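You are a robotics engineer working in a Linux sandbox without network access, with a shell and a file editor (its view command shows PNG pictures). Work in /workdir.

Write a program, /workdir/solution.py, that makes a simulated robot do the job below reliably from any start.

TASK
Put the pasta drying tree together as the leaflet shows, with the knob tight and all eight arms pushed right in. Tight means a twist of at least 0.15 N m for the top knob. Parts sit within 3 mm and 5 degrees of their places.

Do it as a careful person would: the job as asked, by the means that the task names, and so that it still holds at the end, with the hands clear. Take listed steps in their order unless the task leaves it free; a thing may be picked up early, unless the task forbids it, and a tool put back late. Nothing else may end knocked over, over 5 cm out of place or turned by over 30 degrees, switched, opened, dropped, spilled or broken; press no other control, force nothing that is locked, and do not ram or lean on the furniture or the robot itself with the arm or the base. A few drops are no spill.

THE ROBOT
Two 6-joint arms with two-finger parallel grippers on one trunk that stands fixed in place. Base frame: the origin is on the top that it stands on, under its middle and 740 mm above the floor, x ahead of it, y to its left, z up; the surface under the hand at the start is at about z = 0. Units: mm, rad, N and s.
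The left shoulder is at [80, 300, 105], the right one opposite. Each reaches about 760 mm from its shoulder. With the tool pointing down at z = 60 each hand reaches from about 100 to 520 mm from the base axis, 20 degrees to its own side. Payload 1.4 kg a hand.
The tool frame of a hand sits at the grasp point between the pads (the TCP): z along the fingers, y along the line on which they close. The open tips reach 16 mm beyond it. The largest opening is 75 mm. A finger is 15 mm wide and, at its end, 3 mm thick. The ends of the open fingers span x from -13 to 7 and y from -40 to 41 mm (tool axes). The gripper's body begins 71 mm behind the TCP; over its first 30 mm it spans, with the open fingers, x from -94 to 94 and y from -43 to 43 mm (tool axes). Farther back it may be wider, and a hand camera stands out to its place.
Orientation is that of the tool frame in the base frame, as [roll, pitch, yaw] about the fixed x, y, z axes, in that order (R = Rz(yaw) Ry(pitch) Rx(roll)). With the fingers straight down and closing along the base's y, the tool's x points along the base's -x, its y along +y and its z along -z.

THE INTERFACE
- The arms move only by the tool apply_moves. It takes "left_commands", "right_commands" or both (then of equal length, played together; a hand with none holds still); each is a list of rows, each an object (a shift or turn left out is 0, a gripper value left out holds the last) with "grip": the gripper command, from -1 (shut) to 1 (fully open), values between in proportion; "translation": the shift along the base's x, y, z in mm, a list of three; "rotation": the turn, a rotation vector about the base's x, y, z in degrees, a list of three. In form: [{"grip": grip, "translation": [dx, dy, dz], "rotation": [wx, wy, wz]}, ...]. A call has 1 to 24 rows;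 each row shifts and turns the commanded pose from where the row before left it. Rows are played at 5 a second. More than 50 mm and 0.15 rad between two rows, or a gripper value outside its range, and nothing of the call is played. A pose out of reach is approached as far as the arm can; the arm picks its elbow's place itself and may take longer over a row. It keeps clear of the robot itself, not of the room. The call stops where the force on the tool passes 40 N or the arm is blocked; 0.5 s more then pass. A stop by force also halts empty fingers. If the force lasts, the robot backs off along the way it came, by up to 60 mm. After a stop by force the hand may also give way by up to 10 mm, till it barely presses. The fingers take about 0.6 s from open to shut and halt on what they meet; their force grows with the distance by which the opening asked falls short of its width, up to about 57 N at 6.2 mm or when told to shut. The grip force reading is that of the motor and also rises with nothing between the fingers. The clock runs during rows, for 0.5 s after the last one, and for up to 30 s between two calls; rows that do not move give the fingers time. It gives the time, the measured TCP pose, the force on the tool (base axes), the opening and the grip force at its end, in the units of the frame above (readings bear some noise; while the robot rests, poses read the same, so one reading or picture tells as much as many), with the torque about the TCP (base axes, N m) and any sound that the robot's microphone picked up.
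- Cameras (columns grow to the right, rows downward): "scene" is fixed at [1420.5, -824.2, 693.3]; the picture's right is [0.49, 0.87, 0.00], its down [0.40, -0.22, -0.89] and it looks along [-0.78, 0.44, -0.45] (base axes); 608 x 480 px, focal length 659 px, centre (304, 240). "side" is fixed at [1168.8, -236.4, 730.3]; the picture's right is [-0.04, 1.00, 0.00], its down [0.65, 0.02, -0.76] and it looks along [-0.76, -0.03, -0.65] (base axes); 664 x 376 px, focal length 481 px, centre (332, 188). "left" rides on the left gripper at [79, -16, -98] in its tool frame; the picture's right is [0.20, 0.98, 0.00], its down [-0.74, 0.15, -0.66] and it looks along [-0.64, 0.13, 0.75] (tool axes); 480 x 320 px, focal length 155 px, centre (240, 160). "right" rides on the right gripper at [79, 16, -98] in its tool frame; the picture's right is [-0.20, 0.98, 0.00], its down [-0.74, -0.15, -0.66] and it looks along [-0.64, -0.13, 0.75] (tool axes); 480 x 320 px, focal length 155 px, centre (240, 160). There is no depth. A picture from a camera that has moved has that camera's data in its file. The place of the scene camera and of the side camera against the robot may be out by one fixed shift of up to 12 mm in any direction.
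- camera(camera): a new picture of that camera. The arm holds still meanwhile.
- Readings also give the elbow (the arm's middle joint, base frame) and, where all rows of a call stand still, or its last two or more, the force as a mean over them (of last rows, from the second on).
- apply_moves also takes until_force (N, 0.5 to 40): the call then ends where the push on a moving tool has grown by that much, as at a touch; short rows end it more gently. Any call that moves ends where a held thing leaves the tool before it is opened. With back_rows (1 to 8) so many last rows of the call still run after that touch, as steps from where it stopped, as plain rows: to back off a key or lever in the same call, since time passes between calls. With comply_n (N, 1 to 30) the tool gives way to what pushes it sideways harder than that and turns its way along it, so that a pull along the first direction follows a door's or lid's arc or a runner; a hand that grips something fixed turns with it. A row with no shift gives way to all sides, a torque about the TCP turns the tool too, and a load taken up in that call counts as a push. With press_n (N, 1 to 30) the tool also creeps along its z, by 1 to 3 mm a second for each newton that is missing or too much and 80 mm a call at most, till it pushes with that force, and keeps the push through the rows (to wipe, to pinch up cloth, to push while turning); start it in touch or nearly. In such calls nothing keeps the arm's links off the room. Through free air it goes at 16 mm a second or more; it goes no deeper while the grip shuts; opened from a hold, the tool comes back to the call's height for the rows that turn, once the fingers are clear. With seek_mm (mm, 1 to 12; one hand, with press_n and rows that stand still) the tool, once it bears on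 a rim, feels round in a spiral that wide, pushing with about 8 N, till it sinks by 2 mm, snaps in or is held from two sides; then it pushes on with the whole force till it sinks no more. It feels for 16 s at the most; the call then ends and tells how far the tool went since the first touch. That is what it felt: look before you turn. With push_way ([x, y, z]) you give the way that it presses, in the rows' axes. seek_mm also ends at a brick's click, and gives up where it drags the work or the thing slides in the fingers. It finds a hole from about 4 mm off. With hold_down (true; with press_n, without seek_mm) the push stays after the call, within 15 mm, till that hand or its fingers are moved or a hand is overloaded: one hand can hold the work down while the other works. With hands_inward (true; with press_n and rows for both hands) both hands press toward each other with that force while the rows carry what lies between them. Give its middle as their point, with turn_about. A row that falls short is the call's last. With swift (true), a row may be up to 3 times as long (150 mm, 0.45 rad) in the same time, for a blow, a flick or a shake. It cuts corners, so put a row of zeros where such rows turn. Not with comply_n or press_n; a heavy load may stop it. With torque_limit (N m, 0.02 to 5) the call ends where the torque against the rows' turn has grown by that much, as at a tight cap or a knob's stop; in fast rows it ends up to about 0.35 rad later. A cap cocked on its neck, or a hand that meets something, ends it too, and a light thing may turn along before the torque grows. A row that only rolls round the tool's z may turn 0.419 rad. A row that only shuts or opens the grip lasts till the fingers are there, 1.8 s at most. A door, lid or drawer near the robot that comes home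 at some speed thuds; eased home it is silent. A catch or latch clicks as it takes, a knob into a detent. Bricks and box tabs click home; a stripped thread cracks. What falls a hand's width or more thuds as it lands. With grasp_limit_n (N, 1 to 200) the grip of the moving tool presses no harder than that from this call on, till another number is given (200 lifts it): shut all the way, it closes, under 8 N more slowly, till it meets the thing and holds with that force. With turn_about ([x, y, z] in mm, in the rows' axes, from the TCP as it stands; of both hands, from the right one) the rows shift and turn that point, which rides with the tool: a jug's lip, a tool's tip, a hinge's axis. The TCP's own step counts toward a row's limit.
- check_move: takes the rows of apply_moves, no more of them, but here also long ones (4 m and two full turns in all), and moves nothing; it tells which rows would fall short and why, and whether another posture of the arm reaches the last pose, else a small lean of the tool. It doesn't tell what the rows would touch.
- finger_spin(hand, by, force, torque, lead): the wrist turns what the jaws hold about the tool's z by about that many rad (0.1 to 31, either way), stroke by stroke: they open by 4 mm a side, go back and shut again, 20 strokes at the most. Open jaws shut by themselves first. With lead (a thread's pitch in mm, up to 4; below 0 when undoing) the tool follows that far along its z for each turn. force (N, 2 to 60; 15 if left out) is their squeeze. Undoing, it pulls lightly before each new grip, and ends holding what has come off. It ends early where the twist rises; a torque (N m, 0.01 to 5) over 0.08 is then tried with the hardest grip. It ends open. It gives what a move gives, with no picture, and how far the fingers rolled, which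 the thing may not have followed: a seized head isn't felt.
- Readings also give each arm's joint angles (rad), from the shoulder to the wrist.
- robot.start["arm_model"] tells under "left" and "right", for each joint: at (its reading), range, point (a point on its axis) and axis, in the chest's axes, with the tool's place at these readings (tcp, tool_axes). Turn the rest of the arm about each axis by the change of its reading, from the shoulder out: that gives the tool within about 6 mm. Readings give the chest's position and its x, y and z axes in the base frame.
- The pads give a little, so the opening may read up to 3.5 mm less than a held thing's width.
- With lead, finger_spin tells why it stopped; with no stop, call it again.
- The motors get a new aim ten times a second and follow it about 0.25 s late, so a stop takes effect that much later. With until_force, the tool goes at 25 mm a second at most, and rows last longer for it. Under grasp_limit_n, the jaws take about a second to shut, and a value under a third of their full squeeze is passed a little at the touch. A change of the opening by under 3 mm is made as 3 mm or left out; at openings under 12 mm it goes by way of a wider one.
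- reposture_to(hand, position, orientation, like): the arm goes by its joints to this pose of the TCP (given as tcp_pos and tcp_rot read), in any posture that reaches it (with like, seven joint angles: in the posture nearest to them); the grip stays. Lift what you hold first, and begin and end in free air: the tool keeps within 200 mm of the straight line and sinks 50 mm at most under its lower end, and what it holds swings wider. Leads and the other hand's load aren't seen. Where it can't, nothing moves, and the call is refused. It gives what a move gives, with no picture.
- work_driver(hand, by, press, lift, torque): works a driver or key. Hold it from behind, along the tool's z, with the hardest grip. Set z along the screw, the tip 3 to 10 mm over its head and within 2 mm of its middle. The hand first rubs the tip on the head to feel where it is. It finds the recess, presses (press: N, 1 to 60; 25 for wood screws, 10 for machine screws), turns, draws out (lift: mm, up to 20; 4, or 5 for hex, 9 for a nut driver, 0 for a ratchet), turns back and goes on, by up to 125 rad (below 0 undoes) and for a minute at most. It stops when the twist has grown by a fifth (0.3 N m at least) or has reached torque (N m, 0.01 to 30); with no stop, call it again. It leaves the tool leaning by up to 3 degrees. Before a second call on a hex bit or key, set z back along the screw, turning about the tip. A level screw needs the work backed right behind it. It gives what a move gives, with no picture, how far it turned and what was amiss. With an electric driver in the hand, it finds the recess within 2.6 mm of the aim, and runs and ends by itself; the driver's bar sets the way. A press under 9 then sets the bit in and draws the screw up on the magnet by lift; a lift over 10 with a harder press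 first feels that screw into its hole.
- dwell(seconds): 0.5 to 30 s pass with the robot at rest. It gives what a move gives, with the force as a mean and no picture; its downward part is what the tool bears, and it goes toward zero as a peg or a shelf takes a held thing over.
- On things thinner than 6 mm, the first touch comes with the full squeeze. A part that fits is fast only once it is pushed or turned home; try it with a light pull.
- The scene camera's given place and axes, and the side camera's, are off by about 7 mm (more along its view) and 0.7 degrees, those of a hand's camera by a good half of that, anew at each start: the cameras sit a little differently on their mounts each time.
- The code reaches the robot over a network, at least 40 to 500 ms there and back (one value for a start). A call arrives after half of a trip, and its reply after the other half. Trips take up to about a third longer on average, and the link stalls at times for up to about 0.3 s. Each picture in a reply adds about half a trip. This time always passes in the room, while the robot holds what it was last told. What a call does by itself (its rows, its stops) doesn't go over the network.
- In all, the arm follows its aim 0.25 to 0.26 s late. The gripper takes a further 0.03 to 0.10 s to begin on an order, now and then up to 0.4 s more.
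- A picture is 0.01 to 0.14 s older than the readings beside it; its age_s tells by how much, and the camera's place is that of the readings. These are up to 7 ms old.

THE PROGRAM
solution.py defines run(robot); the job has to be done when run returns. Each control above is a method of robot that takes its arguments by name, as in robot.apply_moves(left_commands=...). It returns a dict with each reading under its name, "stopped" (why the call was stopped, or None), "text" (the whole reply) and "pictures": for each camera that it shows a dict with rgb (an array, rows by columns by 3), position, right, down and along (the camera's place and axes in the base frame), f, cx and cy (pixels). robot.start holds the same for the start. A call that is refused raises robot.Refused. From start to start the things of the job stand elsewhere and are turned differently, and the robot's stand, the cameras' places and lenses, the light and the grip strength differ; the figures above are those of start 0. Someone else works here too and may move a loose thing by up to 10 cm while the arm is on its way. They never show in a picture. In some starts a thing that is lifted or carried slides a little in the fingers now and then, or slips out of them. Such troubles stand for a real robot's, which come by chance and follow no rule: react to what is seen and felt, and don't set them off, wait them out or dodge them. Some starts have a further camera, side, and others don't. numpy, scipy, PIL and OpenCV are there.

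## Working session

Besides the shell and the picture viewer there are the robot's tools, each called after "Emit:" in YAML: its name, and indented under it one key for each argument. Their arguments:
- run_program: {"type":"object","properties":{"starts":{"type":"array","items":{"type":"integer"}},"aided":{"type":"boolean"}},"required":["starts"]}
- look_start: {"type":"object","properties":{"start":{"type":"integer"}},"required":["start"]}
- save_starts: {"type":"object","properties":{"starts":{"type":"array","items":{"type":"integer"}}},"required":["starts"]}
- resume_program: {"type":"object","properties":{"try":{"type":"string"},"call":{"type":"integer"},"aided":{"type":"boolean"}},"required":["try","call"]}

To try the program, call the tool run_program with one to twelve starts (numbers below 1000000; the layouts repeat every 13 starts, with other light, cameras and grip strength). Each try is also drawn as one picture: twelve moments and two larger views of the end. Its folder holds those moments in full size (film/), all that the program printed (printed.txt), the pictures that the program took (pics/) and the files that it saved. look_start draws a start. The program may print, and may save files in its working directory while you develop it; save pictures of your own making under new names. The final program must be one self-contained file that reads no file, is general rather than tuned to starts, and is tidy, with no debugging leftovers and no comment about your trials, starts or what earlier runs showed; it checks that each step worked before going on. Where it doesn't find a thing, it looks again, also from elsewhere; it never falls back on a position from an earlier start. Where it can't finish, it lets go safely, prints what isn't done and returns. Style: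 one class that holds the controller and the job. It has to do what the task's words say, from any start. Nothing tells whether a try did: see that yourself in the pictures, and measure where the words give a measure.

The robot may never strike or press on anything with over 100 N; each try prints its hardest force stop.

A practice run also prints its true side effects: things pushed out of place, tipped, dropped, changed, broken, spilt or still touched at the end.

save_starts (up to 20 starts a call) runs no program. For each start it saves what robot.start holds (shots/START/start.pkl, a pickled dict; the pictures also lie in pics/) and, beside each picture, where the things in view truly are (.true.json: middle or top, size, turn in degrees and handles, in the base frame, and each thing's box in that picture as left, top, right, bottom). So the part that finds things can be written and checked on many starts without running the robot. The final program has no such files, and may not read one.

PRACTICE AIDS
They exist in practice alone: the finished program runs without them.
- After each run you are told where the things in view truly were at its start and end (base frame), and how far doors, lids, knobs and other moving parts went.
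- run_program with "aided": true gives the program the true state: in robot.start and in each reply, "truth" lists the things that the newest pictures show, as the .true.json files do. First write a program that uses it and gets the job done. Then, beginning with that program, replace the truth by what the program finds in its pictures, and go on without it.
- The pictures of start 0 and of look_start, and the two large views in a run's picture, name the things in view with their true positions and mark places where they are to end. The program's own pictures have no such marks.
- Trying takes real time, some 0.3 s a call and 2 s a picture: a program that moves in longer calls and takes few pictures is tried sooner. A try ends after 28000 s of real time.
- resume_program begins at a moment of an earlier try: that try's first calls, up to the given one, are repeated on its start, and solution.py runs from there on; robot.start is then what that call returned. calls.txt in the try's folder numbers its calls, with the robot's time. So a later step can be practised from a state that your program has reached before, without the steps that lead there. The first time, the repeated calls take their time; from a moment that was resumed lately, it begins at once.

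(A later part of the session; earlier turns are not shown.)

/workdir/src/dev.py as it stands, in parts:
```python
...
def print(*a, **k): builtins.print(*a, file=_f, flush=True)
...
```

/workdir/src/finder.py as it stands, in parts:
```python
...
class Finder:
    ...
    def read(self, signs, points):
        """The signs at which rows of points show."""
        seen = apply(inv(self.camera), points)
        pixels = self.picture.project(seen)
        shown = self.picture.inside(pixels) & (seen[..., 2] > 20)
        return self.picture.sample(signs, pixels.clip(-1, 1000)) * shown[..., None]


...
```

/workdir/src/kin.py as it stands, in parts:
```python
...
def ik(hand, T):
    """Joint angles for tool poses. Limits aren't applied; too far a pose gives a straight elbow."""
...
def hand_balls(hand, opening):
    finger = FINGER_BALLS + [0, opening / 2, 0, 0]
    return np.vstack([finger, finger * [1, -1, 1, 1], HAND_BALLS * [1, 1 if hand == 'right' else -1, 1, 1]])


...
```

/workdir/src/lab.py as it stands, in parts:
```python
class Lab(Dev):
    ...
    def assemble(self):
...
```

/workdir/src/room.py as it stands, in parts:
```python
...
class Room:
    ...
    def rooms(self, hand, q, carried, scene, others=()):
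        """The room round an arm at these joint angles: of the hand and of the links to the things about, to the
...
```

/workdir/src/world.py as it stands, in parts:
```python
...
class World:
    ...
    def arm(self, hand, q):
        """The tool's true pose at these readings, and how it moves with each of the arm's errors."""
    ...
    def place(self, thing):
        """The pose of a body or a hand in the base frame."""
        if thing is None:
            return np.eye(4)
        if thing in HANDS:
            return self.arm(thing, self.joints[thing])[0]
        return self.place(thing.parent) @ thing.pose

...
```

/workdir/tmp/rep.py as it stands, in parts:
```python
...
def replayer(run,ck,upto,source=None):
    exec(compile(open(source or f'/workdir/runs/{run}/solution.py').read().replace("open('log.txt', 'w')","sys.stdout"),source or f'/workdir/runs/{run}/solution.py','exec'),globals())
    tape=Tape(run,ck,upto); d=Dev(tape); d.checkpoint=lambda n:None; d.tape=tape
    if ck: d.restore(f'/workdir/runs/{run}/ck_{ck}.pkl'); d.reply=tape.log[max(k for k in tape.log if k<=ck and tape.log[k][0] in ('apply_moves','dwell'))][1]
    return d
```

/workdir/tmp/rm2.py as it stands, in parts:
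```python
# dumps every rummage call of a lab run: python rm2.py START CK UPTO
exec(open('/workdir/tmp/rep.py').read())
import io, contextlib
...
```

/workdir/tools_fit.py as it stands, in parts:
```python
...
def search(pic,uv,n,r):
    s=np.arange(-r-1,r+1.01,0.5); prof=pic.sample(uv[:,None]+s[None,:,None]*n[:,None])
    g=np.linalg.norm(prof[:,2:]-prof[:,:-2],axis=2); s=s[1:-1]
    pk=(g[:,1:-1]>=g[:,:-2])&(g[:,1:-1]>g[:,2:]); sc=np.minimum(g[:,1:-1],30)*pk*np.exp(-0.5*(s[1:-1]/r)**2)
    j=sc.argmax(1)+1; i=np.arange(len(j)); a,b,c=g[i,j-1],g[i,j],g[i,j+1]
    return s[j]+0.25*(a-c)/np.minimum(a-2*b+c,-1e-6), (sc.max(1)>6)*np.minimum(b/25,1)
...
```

View /workdir/tmp/m.png

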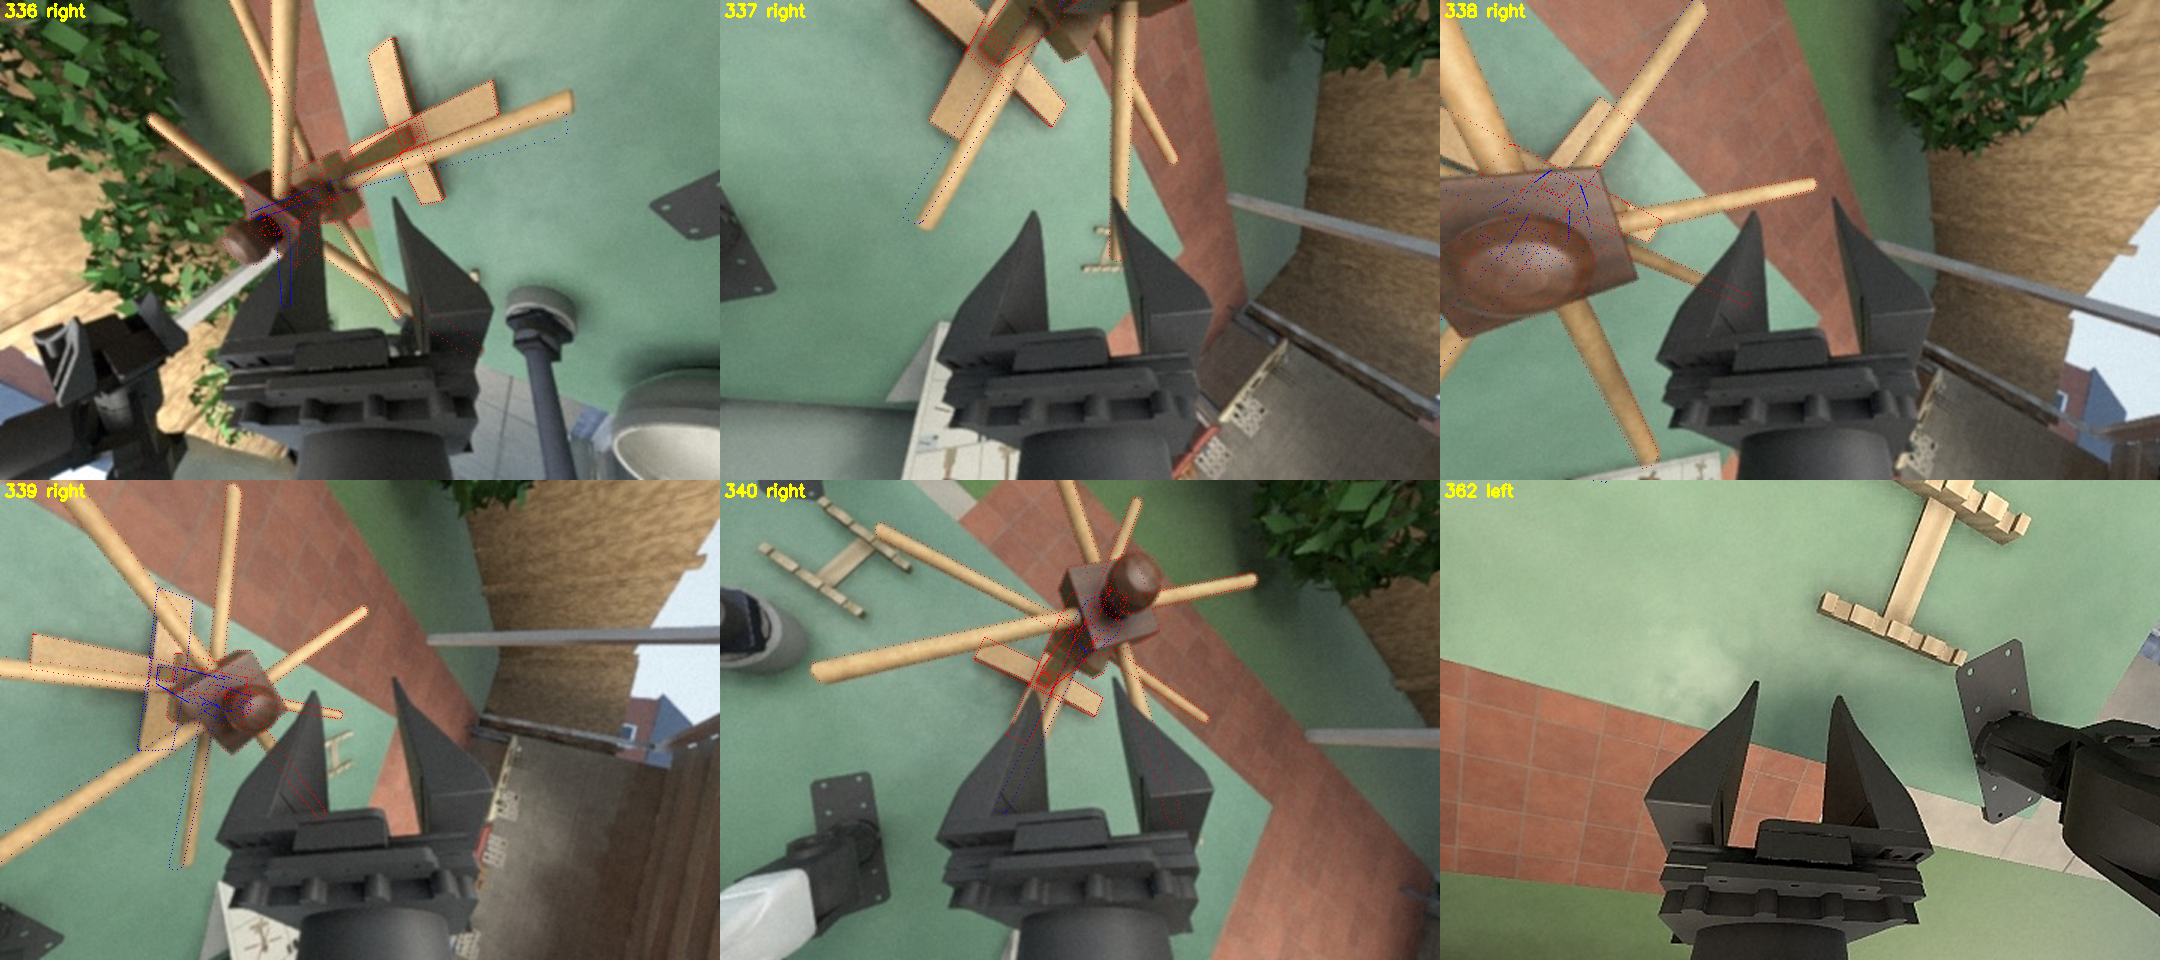

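```bash
cd /workdir && ls runs/041_start40 | tr '\n' ' '; cat > tmp/g1.py <<'EOF'
exec(open('/workdir/tmp/rep.py').read())
import io,contextlib
d=replayer('041_start40',1124,1175); W=d.world
lost=[x for x in W.dowels if not x.found][0]; T0=W.place(lost)
P=[]; op=d.play
def play(hand,c,vetted=True):
    P.append((d.robot.n,hand,c,d.room.scene(),W.opening[hand])); return op(hand,c,vetted)
d.play=play; d.say=lambda *a:None
try: d.assemble()
except Stop as e: print(e)
for n,hand,c,scene,o in P:
    q=np.array([ik(hand,W.arm(hand,x)[0]) for x in c])
    a=d.room.rooms(hand,q,hand_balls(hand,o),scene)[:,:2].min(1); b=d.room.rooms(hand,q,hand_balls(hand,o),[(lost.shape,T0)])[:,:2].min(1)
    print(n,hand,len(c),'scene %.0f at %d'%(a.min(),a.argmin()),'lost arm %.0f at %d'%(b.min(),b.argmin()))
EOF
./py tmp/g1.py | tail -8; cat > tmp/g2.py <<'EOF'
import glob,re,collections
S=collections.defaultdict(list)
for f in sorted(glob.glob('/workdir/runs/03[89]_*/log.txt')+glob.glob('/workdir/runs/041_*/log.txt')):
    cur=None
    for l in open(f):
        m=re.search(r"PLANT (\w+) \((.*?)\) \[(.*?)\]",l)
        if m: cur=[f.split('/')[-2],m.group(2),m.group(3).count(',')+1,0,0]; fresh=False
        elif cur and 'centred' in l: fresh=True
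        elif cur and 'pushed' in l and fresh: cur[3]+=1; fresh=False
        elif cur and 'given' in l: cur[4]=max(cur[4],float(l.split()[-1]))
        elif cur and ('PLANTED' in l or 'FAILURE' in l): S[cur[2]].append(cur+['PLANTED' in l]); cur=None
for k,v in S.items():
    print(k,'cameras',len(v),'pushes',collections.Counter(x[3] for x in v),'fail',sum(not x[-1] for x in v))
print([(x[0][1:3]+x[0][9:],x[1][1]+x[1][-1],x[3],x[4]) for x in S[1]])
EOF
python3 tmp/g2.py
```

```text
calls.txt ck_106.pkl ck_1060.pkl ck_1112.pkl ck_1124.pkl ck_1194.pkl ck_1241.pkl ck_1288.pkl ck_1335.pkl ck_136.pkl ck_1380.pkl ck_180.pkl ck_218.pkl ck_257.pkl ck_32.pkl ck_323.pkl ck_43.pkl ck_573.pkl ck_618.pkl ck_661.pkl ck_711.pkl ck_778.pkl ck_78.pkl ck_831.pkl ck_936.pkl ck_985.pkl film film.png log.pkl log.txt pics printed.txt solution.py 1152 right 12 scene 21 at 9 lost arm 25 at 0
1155 right 13 scene 16 at 10 lost arm 16 at 10
1158 right 7 scene 21 at 0 lost arm 21 at 0
1161 right 12 scene 29 at 0 lost arm 30 at 0
1164 right 10 scene 45 at 0 lost arm 45 at 0
1167 right 11 scene 28 at 8 lost arm 28 at 8
1170 left 15 scene 20 at 7 lost arm 44 at 12
1172 right 38 scene 20 at 5 lost arm 20 at 11
2 cameras 203 pushes Counter({1: 195, 2: 6, 3: 2}) fail 1
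1 cameras 25 pushes Counter({1: 23, 3: 2}) fail 1
[('3814', 'd1', 1, 6.9), ('3816', 'p1', 1, 11.0), ('3817', 'd1', 1, 5.9), ('3818', 'd3', 1, 8.5), ('3820', 'd3', 1, 7.9), ('3821', 'p3', 1, 9.4), ('3823', 'p1', 1, 6.3), ('3823', 'p3', 1, 8.2), ('3823', 'd0', 1, 9.2), ('3824', 'p0', 1, 8.6), ('3826', 'p3', 1, 8.3), ('3826', 'p1', 1, 6.9), ('3927', 'd2', 1, 9.9), ('3928', 'p3', 1, 9.7), ('3928', 'p1', 1, 7.2), ('3928', 'd2', 3, 13.1), ('3929', 'p3', 1, 8.9), ('3931', 'p0', 1, 11.3), ('3932', 'p3', 1, 10.7), ('3936', 'p1', 1, 7.6), ('3937', 'p0', 1, 8.3), ('4140', 'p0', 1, 8.9), ('4140', 'd2', 3, 13.6), ('4148', 'd3', 1, 4.4), ('4150', 'p0', 1, 7.7)]
```

```bash
cd /workdir && wc -l src/*.py solution.py && ls runs | tail -30
```

```text
   221 src/arms.py
   399 src/control.py
    86 src/dev.py
   193 src/finder.py
   325 src/job.py
   279 src/kin.py
   128 src/knob.py
    48 src/lab.py
   168 src/picture.py
   219 src/room.py
   274 src/shapes.py
   361 src/world.py
    18 src/x1.py
    21 src/x2.py
    36 src/x3.py
    14 src/x4.py
    37 src/x5.py
    53 src/x6.py
  2653 solution.py
  5533 total
039_start29
039_start30
039_start31
039_start32
039_start33
039_start34
039_start35
039_start36
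039_start37
040_start0
040_start1
040_start10
040_start11
040_start2
040_start3
040_start4
040_start5
040_start6
040_start7
040_start8
040_start9
041_start38
041_start40
041_start41
041_start43
041_start45
041_start46
041_start47
041_start48
041_start50
```

```bash
cd /workdir && cat src/job.py
```

```text
    # ------------------------------------------------------------ choosing grasps

    BACK, UP = 58, 40 * EZ

    @staticmethod
    def gape(width, way=EZ):
        """The opening with which the fingers come to a thing of this width and leave it, by the way that it moves."""
        return min(75.0, width + (22 if width > 20 else 12 if unit(way)[2] > 0.5 else 34))

    def strain(self, hand, stages, opening, scene):
        """What it costs to pass through tool poses (stage, choice); infinite where it can't be done."""
        q = ik(hand, stages)
        spare = leeway(self.world.rough_readings(hand, stages)).min(0) / self.room.LEEWAY
        cost = np.where(spare > 0.6, 12 * ramp(spare, 5, 0) ** 3 + 25 * ramp(spare, 1, 0.6), np.inf)
        wrist = norm((stages @ pose(p=-TOOL))[..., :2, 3] - BASE[hand][:2]).min(0)
        cost += 4 * ramp(wrist, 150, 50) ** 2 + 2 * ramp(q[..., 2].min(0), 55 * DEG, 20 * DEG) ** 2
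        cost += 6 * ramp(np.abs(q[..., 4]).max(0), 55 * DEG, 85 * DEG) ** 2
        for failed in self.room.shunned[hand]:
            cost += 5 * ramp(norm((q[0] - failed) * JOINT_REACH), 150, 30)
        room, balls = np.full(len(cost), np.inf), hand_balls(hand, opening)
        others = [self.world.arm_balls(OTHER[hand])] * (self.bracing == OTHER[hand])
        for stage in q:
            fit = np.isfinite(cost)
            if fit.any():
                room[fit] = np.minimum(room[fit], self.room.rooms(hand, stage[fit], balls, scene, others).min(1))
                cost[room < -2] = np.inf
        return cost + 5 * ramp(room, 12, 0) ** 2 + 25 * ramp(room, 2, -2)

    def fitness(self, hand, tools, way, width, scene):
        """The cost of tool poses at which a part is taken or left. If it moves sideways, the camera has to lead."""
        sideways = unit(way)[2] < 0.5
        cost, leads = np.full(len(tools), np.inf), (tools[:, :3, 0] @ unit(way) <= -0.4) | ~sideways
        T = tools[leads]
        stages = np.array([T, T @ shift(z=-self.BACK), moved(T, way)])
        cost[leads] = self.strain(hand, stages, self.gape(width, way), scene)
        return cost + sideways * (3 * ramp(tools[:, :3, 2] @ unit(way), -0.35, 0.1) + 2 * tools[:, 2, 1] ** 2)

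    def rate(self, hand, part, places, way, scene):
        """For each grasp of a part: the least cost of having it at one of these places, from where it moves by
        way, and the grasp's symmetric twin that has this cost."""
        poses, widths, *_ = part.shape.grasps
        twins = part.shape.symmetries[:, None] @ poses
        tools = (np.reshape(places, (-1, 1, 1, 4, 4)) @ twins).reshape(-1, len(poses), 4, 4)
        cost = np.full(tools.shape[:2], np.inf)
        for width in np.unique(widths):
            chosen = (widths == width) & (tools[..., 2, 2] < 0.6)
            cost[chosen] = self.fitness(hand, tools[chosen], way, width, scene)
        return cost.min(0), twins[cost.argmin(0) % len(twins), np.arange(len(poses))]

    def rates(self, part, places, way=UP, scene=None):
        return {hand: self.rate(hand, part, places, way, scene or self.room.scene([part])) for hand in HANDS}

    def rates_here(self, part, scene=None):
        return self.rates(part, self.world.place(part), self.way_out(part), scene)

    def way_out(self, part):
        """The move that frees a part: out of its socket, or upward and, from the end of an arm's reach, nearer."""
        place = self.world.place(part)[:3, 3]
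        if part.parent and part.root().fitted:
            return 40 * unit((place - self.world.place(part.parent)[:3, 3]) * [1, 1, 0])
        inward = min((base - place for base in BASE.values()), key=norm)
        return self.UP + 20 * unit(inward) * (norm(inward) > 660 and not part.parent)

    @staticmethod
    def choose(part, start, goal):
        """The best grasp to take a part from one rated place to another: its cost, hand, pose, width and squaring."""
        _, widths, costs, squarings = part.shape.grasps
        totals = {hand: costs + start[hand][0] + goal[hand][0] for hand in HANDS}
        hand = min(totals, key=lambda hand: totals[hand].min())
        best = totals[hand].argmin()
        return totals[hand][best], hand, start[hand][1][best], widths[best], squarings[best]

    def twins(self, hand, goals, way):
        """Goals for the held part with their symmetric twins, and what each costs."""
        part = self.held[hand]
        goals = (np.reshape(goals, (-1, 1, 4, 4)) @ part.shape.symmetries).reshape(-1, 4, 4)
        return goals, self.fitness(hand, goals @ inv(part.pose), way, self.width[hand], self.room.scene([part]))

    def twin(self, hand, goals, way):
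        """That one of the goals and their twins which best suits the part as it is held."""
        goals, cost = self.twins(hand, goals, way)
        if np.isinf(cost.min()):
            raise Failure(f"the {self.held[hand].name} can't be put in its place as it is held")
        return goals[cost.argmin()]

    def spots(self, part, count):
        """Some poses in which a part could lie on the table, clear of everything and of the tree's site."""
        rng, room, shape, n = self.rng, self.room, part.shape, 4000
        spots = shift(rng.uniform(80, 620, n), rng.uniform(-700, 220, n)) @ rz(rng.uniform(0, 2 * np.pi, n))
        spots = spots @ np.array(shape.rests)[rng.integers(len(shape.rests), size=n)]
        centres, radii = carry(spots, shape.balls), shape.balls[:, 3]
        apart = np.minimum(room.lookup(room.table, centres[..., :2]), norm(centres - self.site[:3, 3]) - 125)
        for other, T in room.scene([part]):
            apart = np.minimum(apart, to_boxes(apply(inv(T), centres), other.boxes))
        return spots[np.argsort(-np.minimum((apart - radii).min(1), 30), kind='stable')[:count]]

    # ------------------------------------------------------------ taking and leaving

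    def fetch(self, part, goals, way=UP):
        """Gets a part into a hand that can take it to one of the goals, by way of the table if need be."""
        for hand, held in self.held.items():
            if held is part and self.twins(hand, goals, way)[1].min() < 20:
                return hand
            if held:
                self.put(hand, self.spots(held, 400))
        for fair in (14, 20, 26, 32):
            self.locate(part)
            start, goal = self.rates_here(part), self.rates(part, goals, way)
            direct, detours = self.choose(part, start, goal), []
            for spot in self.spots(part, 150) if direct[0] > fair else ():
                between = self.rates(part, spot)
                first = self.choose(part, start, between)
                detours.append((first[0] + min(self.choose(part, between, goal)[0], 1000) + 5, first, spot))
                if detours[-1][0] < fair:
                    break
            cost, first, spot = min(detours, key=lambda detour: detour[0], default=(np.inf, None, None))
            self.say('FETCH', part.name, 'direct %.1f' % direct[0], direct[1], 'detour %.1f' % cost, first and (round(first[0], 1), first[1], spot[:3, 3])) #D
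            if min(direct[0], cost) > 2 * fair:
                self.scout(apply(self.world.place(part), part.shape.middle))
            elif direct[0] < cost:
                self.pick(direct[1], part, *direct[2:])
                return direct[1]
            else:
                self.pick(first[1], part, *first[2:])
                self.put(first[1], spot)
        raise Failure(f'there is no way to grasp the {part.name}')

    def take(self, hand, part, grasp, width, opening, force):
        """Closes the fingers on a part, with the tool at a pose in the part's frame."""
        world = self.world
        planned = world.place(part) @ grasp
        self.say('TAKE', hand, part.name, untwist(grasp) * U, ik(hand, planned) / DEG) #D
        self.grip(hand, opening)
        self.travel(hand, planned @ shift(z=-self.BACK), planned)
        if not self.expect(part, hand):
            part.strayed = not part.fitted
            raise Failure(f"the {part.name} doesn't show")
        tool = world.place(part) @ grasp
        self.say('hover', untwist(inv(planned) @ tool) * U, np.sqrt(np.diag(world.doubt(part, hand))) * U) #D
        if gap(tool, planned)[0] > 15 or gap(tool, planned)[1] > 8 * DEG:
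            raise Failure(f'the {part.name} has moved')
        try:
            self.approach(hand, tool, 24 * tool[:3, 2])
            self.expect(part, hand)
            miss, turn = gap(world.place(hand), world.place(part) @ grasp)
            self.say('at grasp', untwist(inv(world.place(hand)) @ world.place(part) @ grasp) * U) #D
            if miss > 12 or turn > 8 * DEG:
                raise Failure(f'the {part.name} has moved')
            self.home_in(hand, world.place(part) @ grasp, 0 if part.fitted else 3, 3.5, 4)
            if not width - 5 < self.grip(hand, 0, force) < width + 3:
                raise Failure(f'the fingers missed the {part.name}')
        except Failure:
            self.release(hand, opening)
            world.jog(part, 3)
            raise

    def pick(self, hand, part, grasp, width, squaring):
        """Takes a part and lifts it."""
        world, way = self.world, self.way_out(part)
        self.take(hand, part, grasp, width, self.gape(width, way), 8 if part.name == 'dowel' else 40)
        world.hold(part, hand)
        part.pose, grasp = inv(squaring) @ part.pose, grasp @ squaring
        world.loosen(part, sigmas((0.7, 4, 0.7), (4, 1.5, 4)), world.place(hand))
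        world.constrain(part, hand, grasp, world.place(hand), sigmas((np.inf, 0.4, np.inf), (0.5, np.inf, 0.5)))
        self.held[hand], self.width[hand] = part, width
        self.slide(hand, moved(world.place(hand), way))
        self.examine(hand)
        self.say('lifted', world.opening[hand], untwist(part.pose @ grasp) * U, np.sqrt(np.diag(world.doubt(part, hand))) * U) #D

    def examine(self, hand):
        """Finds how the held part sits in the fingers, where it may have slid."""
        part = self.held[hand]
        for scale in (0.5, 5, 12):
            self.world.jog(part, scale)
            if part in self.look(hand):
                return
        self.call('dwell', seconds=0.5)
        self.check_holds()
        if part.misses > 1:
            raise Failure(f"the {part.name} doesn't show in the fingers")

    def release(self, hand, opening):
        self.held[hand] = None
        self.grip(hand, opening)
        self.back_out(hand, self.world.place(hand) @ shift(z=-self.BACK))

    def put(self, hand, goals):
        """Sets the held part down on the table."""
        world, part = self.world, self.held[hand]
        goal = self.twin(hand, goals, self.UP)
        self.travel(hand, moved(goal, self.UP) @ inv(part.pose), goal @ inv(part.pose))
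        with suppress(Failure):
            self.examine(hand)
        self.check_holds()
        self.slide(hand, moved(goal, -1.5 * EZ) @ inv(part.pose))
        self.say('put', part.name, untwist(inv(goal) @ world.place(part)) * U) #D
        world.lay(part, goal, sigmas((4, 4, 0), (0, 0, 2.5)))
        self.release(hand, self.gape(self.width[hand]))
        self.expect(part, hand)

    # ------------------------------------------------------------ the feet, the post and what goes on it

    def choose_site(self):
        """Where the lower foot is to lie, and the parts that are in the way there. The tree mustn't come between
        an arm and the parts that it has to fetch, and the post should go in without being laid down again."""
        world, room, post = self.world, self.room, self.world.part['post']
        x, y, yaw = grid(np.arange(200, 440, 15), np.arange(-280, 40, 15), circle(24)[:12])
        sites, foot = shift(x, y) @ rz(yaw), world.part['lower foot'].shape.balls[:, :3]
        cross = carry(sites, np.vstack([foot, apply(rz(np.pi / 2), foot)]))
        cost = np.hypot(x - 310, y + 100) / 20 + 100 * ramp(room.lookup(room.table, cross[..., :2]).min(1), 25, 5)
        nearness = {}
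        for part in (part for part in world.parts if part.name != 'lower foot'):
            T, balls = world.place(part), cross[:, :len(foot) * (1 if part.name == 'upper foot' else 2)]
            nearness[part] = ramp(to_boxes(apply(inv(T), balls), part.shape.boxes).min(1), 40, 20)
            cost += (8 if part.name in world.part else 100) * nearness[part]
            if part.name not in ('upper foot', 'post', 'dowel'):
                nearer = min(BASE.values(), key=lambda base: norm(base - T[:3, 3]))
                reach = to_segment(sites[:, :3, 3], nearer, T[:3, 3])
                cost += 12 * ramp(reach, 230 if part.name == 'rack' else 150, 50) ** 2
        start, totals = self.rates_here(post), {}
        for i in np.argsort(cost)[:150]:
            goal = self.rates(post, sites[i] @ shift(z=2))
            totals[i] = cost[i] + min(self.choose(post, start, goal)[0], 12 + min(goal['right'][0].min(), 12))
        best = min(totals, key=totals.get)
        self.say('site', totals[best], x[best], y[best], yaw[best] / DEG, [(p.name, n[best]) for p, n in nearness.items() if n[best]]) #D
        return sites[best], [part for part, near in nearness.items() if near[best] > 0.5]

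    def lay_foot(self):
        """Clears a site that both arms reach well, and lays the lower foot there."""
        world, foot = self.world, self.world.part['lower foot']
        for body in world.bodies:
            if body.shape:
                self.locate(body)
        self.site, blockers = self.choose_site()
        for part in blockers:
            spots = self.spots(part, 40)
            self.put(self.fetch(part, spots), spots)
        self.put(self.fetch(foot, self.site), self.site)
        foot.fitted = True

    def watch(self, hand, points, tools, near, liking):
        """Brings the other hand's camera to where it shows these points, if it can. Gives the cameras that do."""
        watched = self.view(OTHER[hand], points, near, near + 130, liking, [self.arm_at(hand, tools)])
        return [hand] + [OTHER[hand]] * watched

    def mate(self, hand, joint, seat):
        """Lowers the held part into a twin of its seat, watched by both hands. Where it sticks, it is lifted a little,
        lined up anew and tried a little to one side. Gives the cameras that show it."""
        world, part, base = self.world, self.held[hand], self.world.part[joint.base]
        nose = (joint.mouth - joint.depth) * EZ
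        tip, above, home = apply(inv(seat), nose), joint.clear + 12, min(3.5, 0.8 * joint.depth)

        def tool(height, aside=0j):
            return world.place(base) @ moved(seat, (aside.real, aside.imag, height)) @ inv(part.pose)

        def offset():
            return apply(inv(world.place(base)) @ world.place(part), tip) - nose

        def lower(aim, aside):
            """Goes down, in short steps while the part lags. Gives the height at which it stops."""
            height, step = aim, 11
            for count in range(16):
                aim -= step
                self.ease(hand, tool(aim, aside))
                sunk, height = height - offset()[2], offset()[2]
                self.say('  eased', round(aim), np.round(aside, 1), offset(), self.reply[hand + '_ft_force']) #D
                if height < 0.7 * home or (count and sunk < 2):
                    break
                step = min(18 if sunk > step - 3.5 else 6, height + 4)
            world.jog(base, 0.5)
            world.jog(part, 0.5)
            self.look(*cameras)
            self.say('  looked', offset()) #D
            return offset()[2]

        planned = tool(above)
        self.travel(hand, planned, tool(0))
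        self.examine(hand)
        mouth = apply(world.place(base), np.outer(joint.mouth + np.array([-12, 0, 12]), EZ))
        own = unit(world.place(world.cameras[hand])[:3, 3] - mouth[1])
        cameras = self.watch(hand, mouth, [tool(joint.depth), tool(0), tool(above)], 130,
                             lambda away: -3 * (away @ own) ** 2 - 2 * away[:, 2] ** 2)
        self.expect(base, *cameras)
        self.say('MATE', part.name, cameras, offset(), ik(hand, tool(0)) / DEG) #D
        if gap(planned, tool(above))[0] > 25 or gap(planned, tool(above))[1] > 15 * DEG:
            raise Failure(f'the {base.name} has moved')
        try:
            height = joint.depth
            self.slide(hand, tool(above), tool(height + 5))
            sight = complex(*apply(inv(world.place(base)), world.place(world.cameras[cameras[-1]])[:3, 3])[:2])
            for aside in self.ASIDE * sight / abs(sight):
                self.centre(hand, partial(tool, height + 5, aside), tip, EZ, cameras)
                height = lower(height + 5, aside)
                if height < home:
                    return cameras
                height = min(height, joint.depth + 2)
                self.slide(hand, moved(world.place(hand), 4 * EZ), tool(height + 5))
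            raise Failure(f"the {part.name} doesn't go in")
        except Failure:
            if self.held[hand]:
                self.back_out(hand, tool(above))
            else:
                self.seat(part, joint, [hand])
            raise

    def seat(self, part, joint, cameras):
        """Leaves a part in its seat, and makes sure that it stays there."""
        world, hand = self.world, cameras[0]
        world.reset(part, world.part[joint.base], joint.seat, sigmas(0.5, 0.7),
                    scatter(sigmas((0.25, 0.25, 0.05), joint.play)))
        self.release(hand, self.gape(self.width[hand]))
        world.jog(part, 0.5)
        if part not in self.look(*cameras) and part not in self.look_at(apply(world.place(part), part.shape.middle)):
            self.expect(part, *HANDS)
        self.say('SEATED', part.name, part.misses, untwist(inv(joint.seat) @ part.pose) * U, self.true(part.name)) #D
        part.fitted = True

    def fit(self, name):
        world, joint = self.world, self.JOINTS[name]
        part, base, way = world.part[name], world.part[joint.base], (joint.clear + 12) * EZ
        self.locate(base)
        hand = self.fetch(part, world.place(base) @ joint.seat, way)
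        seat = inv(world.place(base)) @ self.twin(hand, world.place(base) @ joint.seat, way)
        self.seat(part, joint, self.mate(hand, joint, seat))
```

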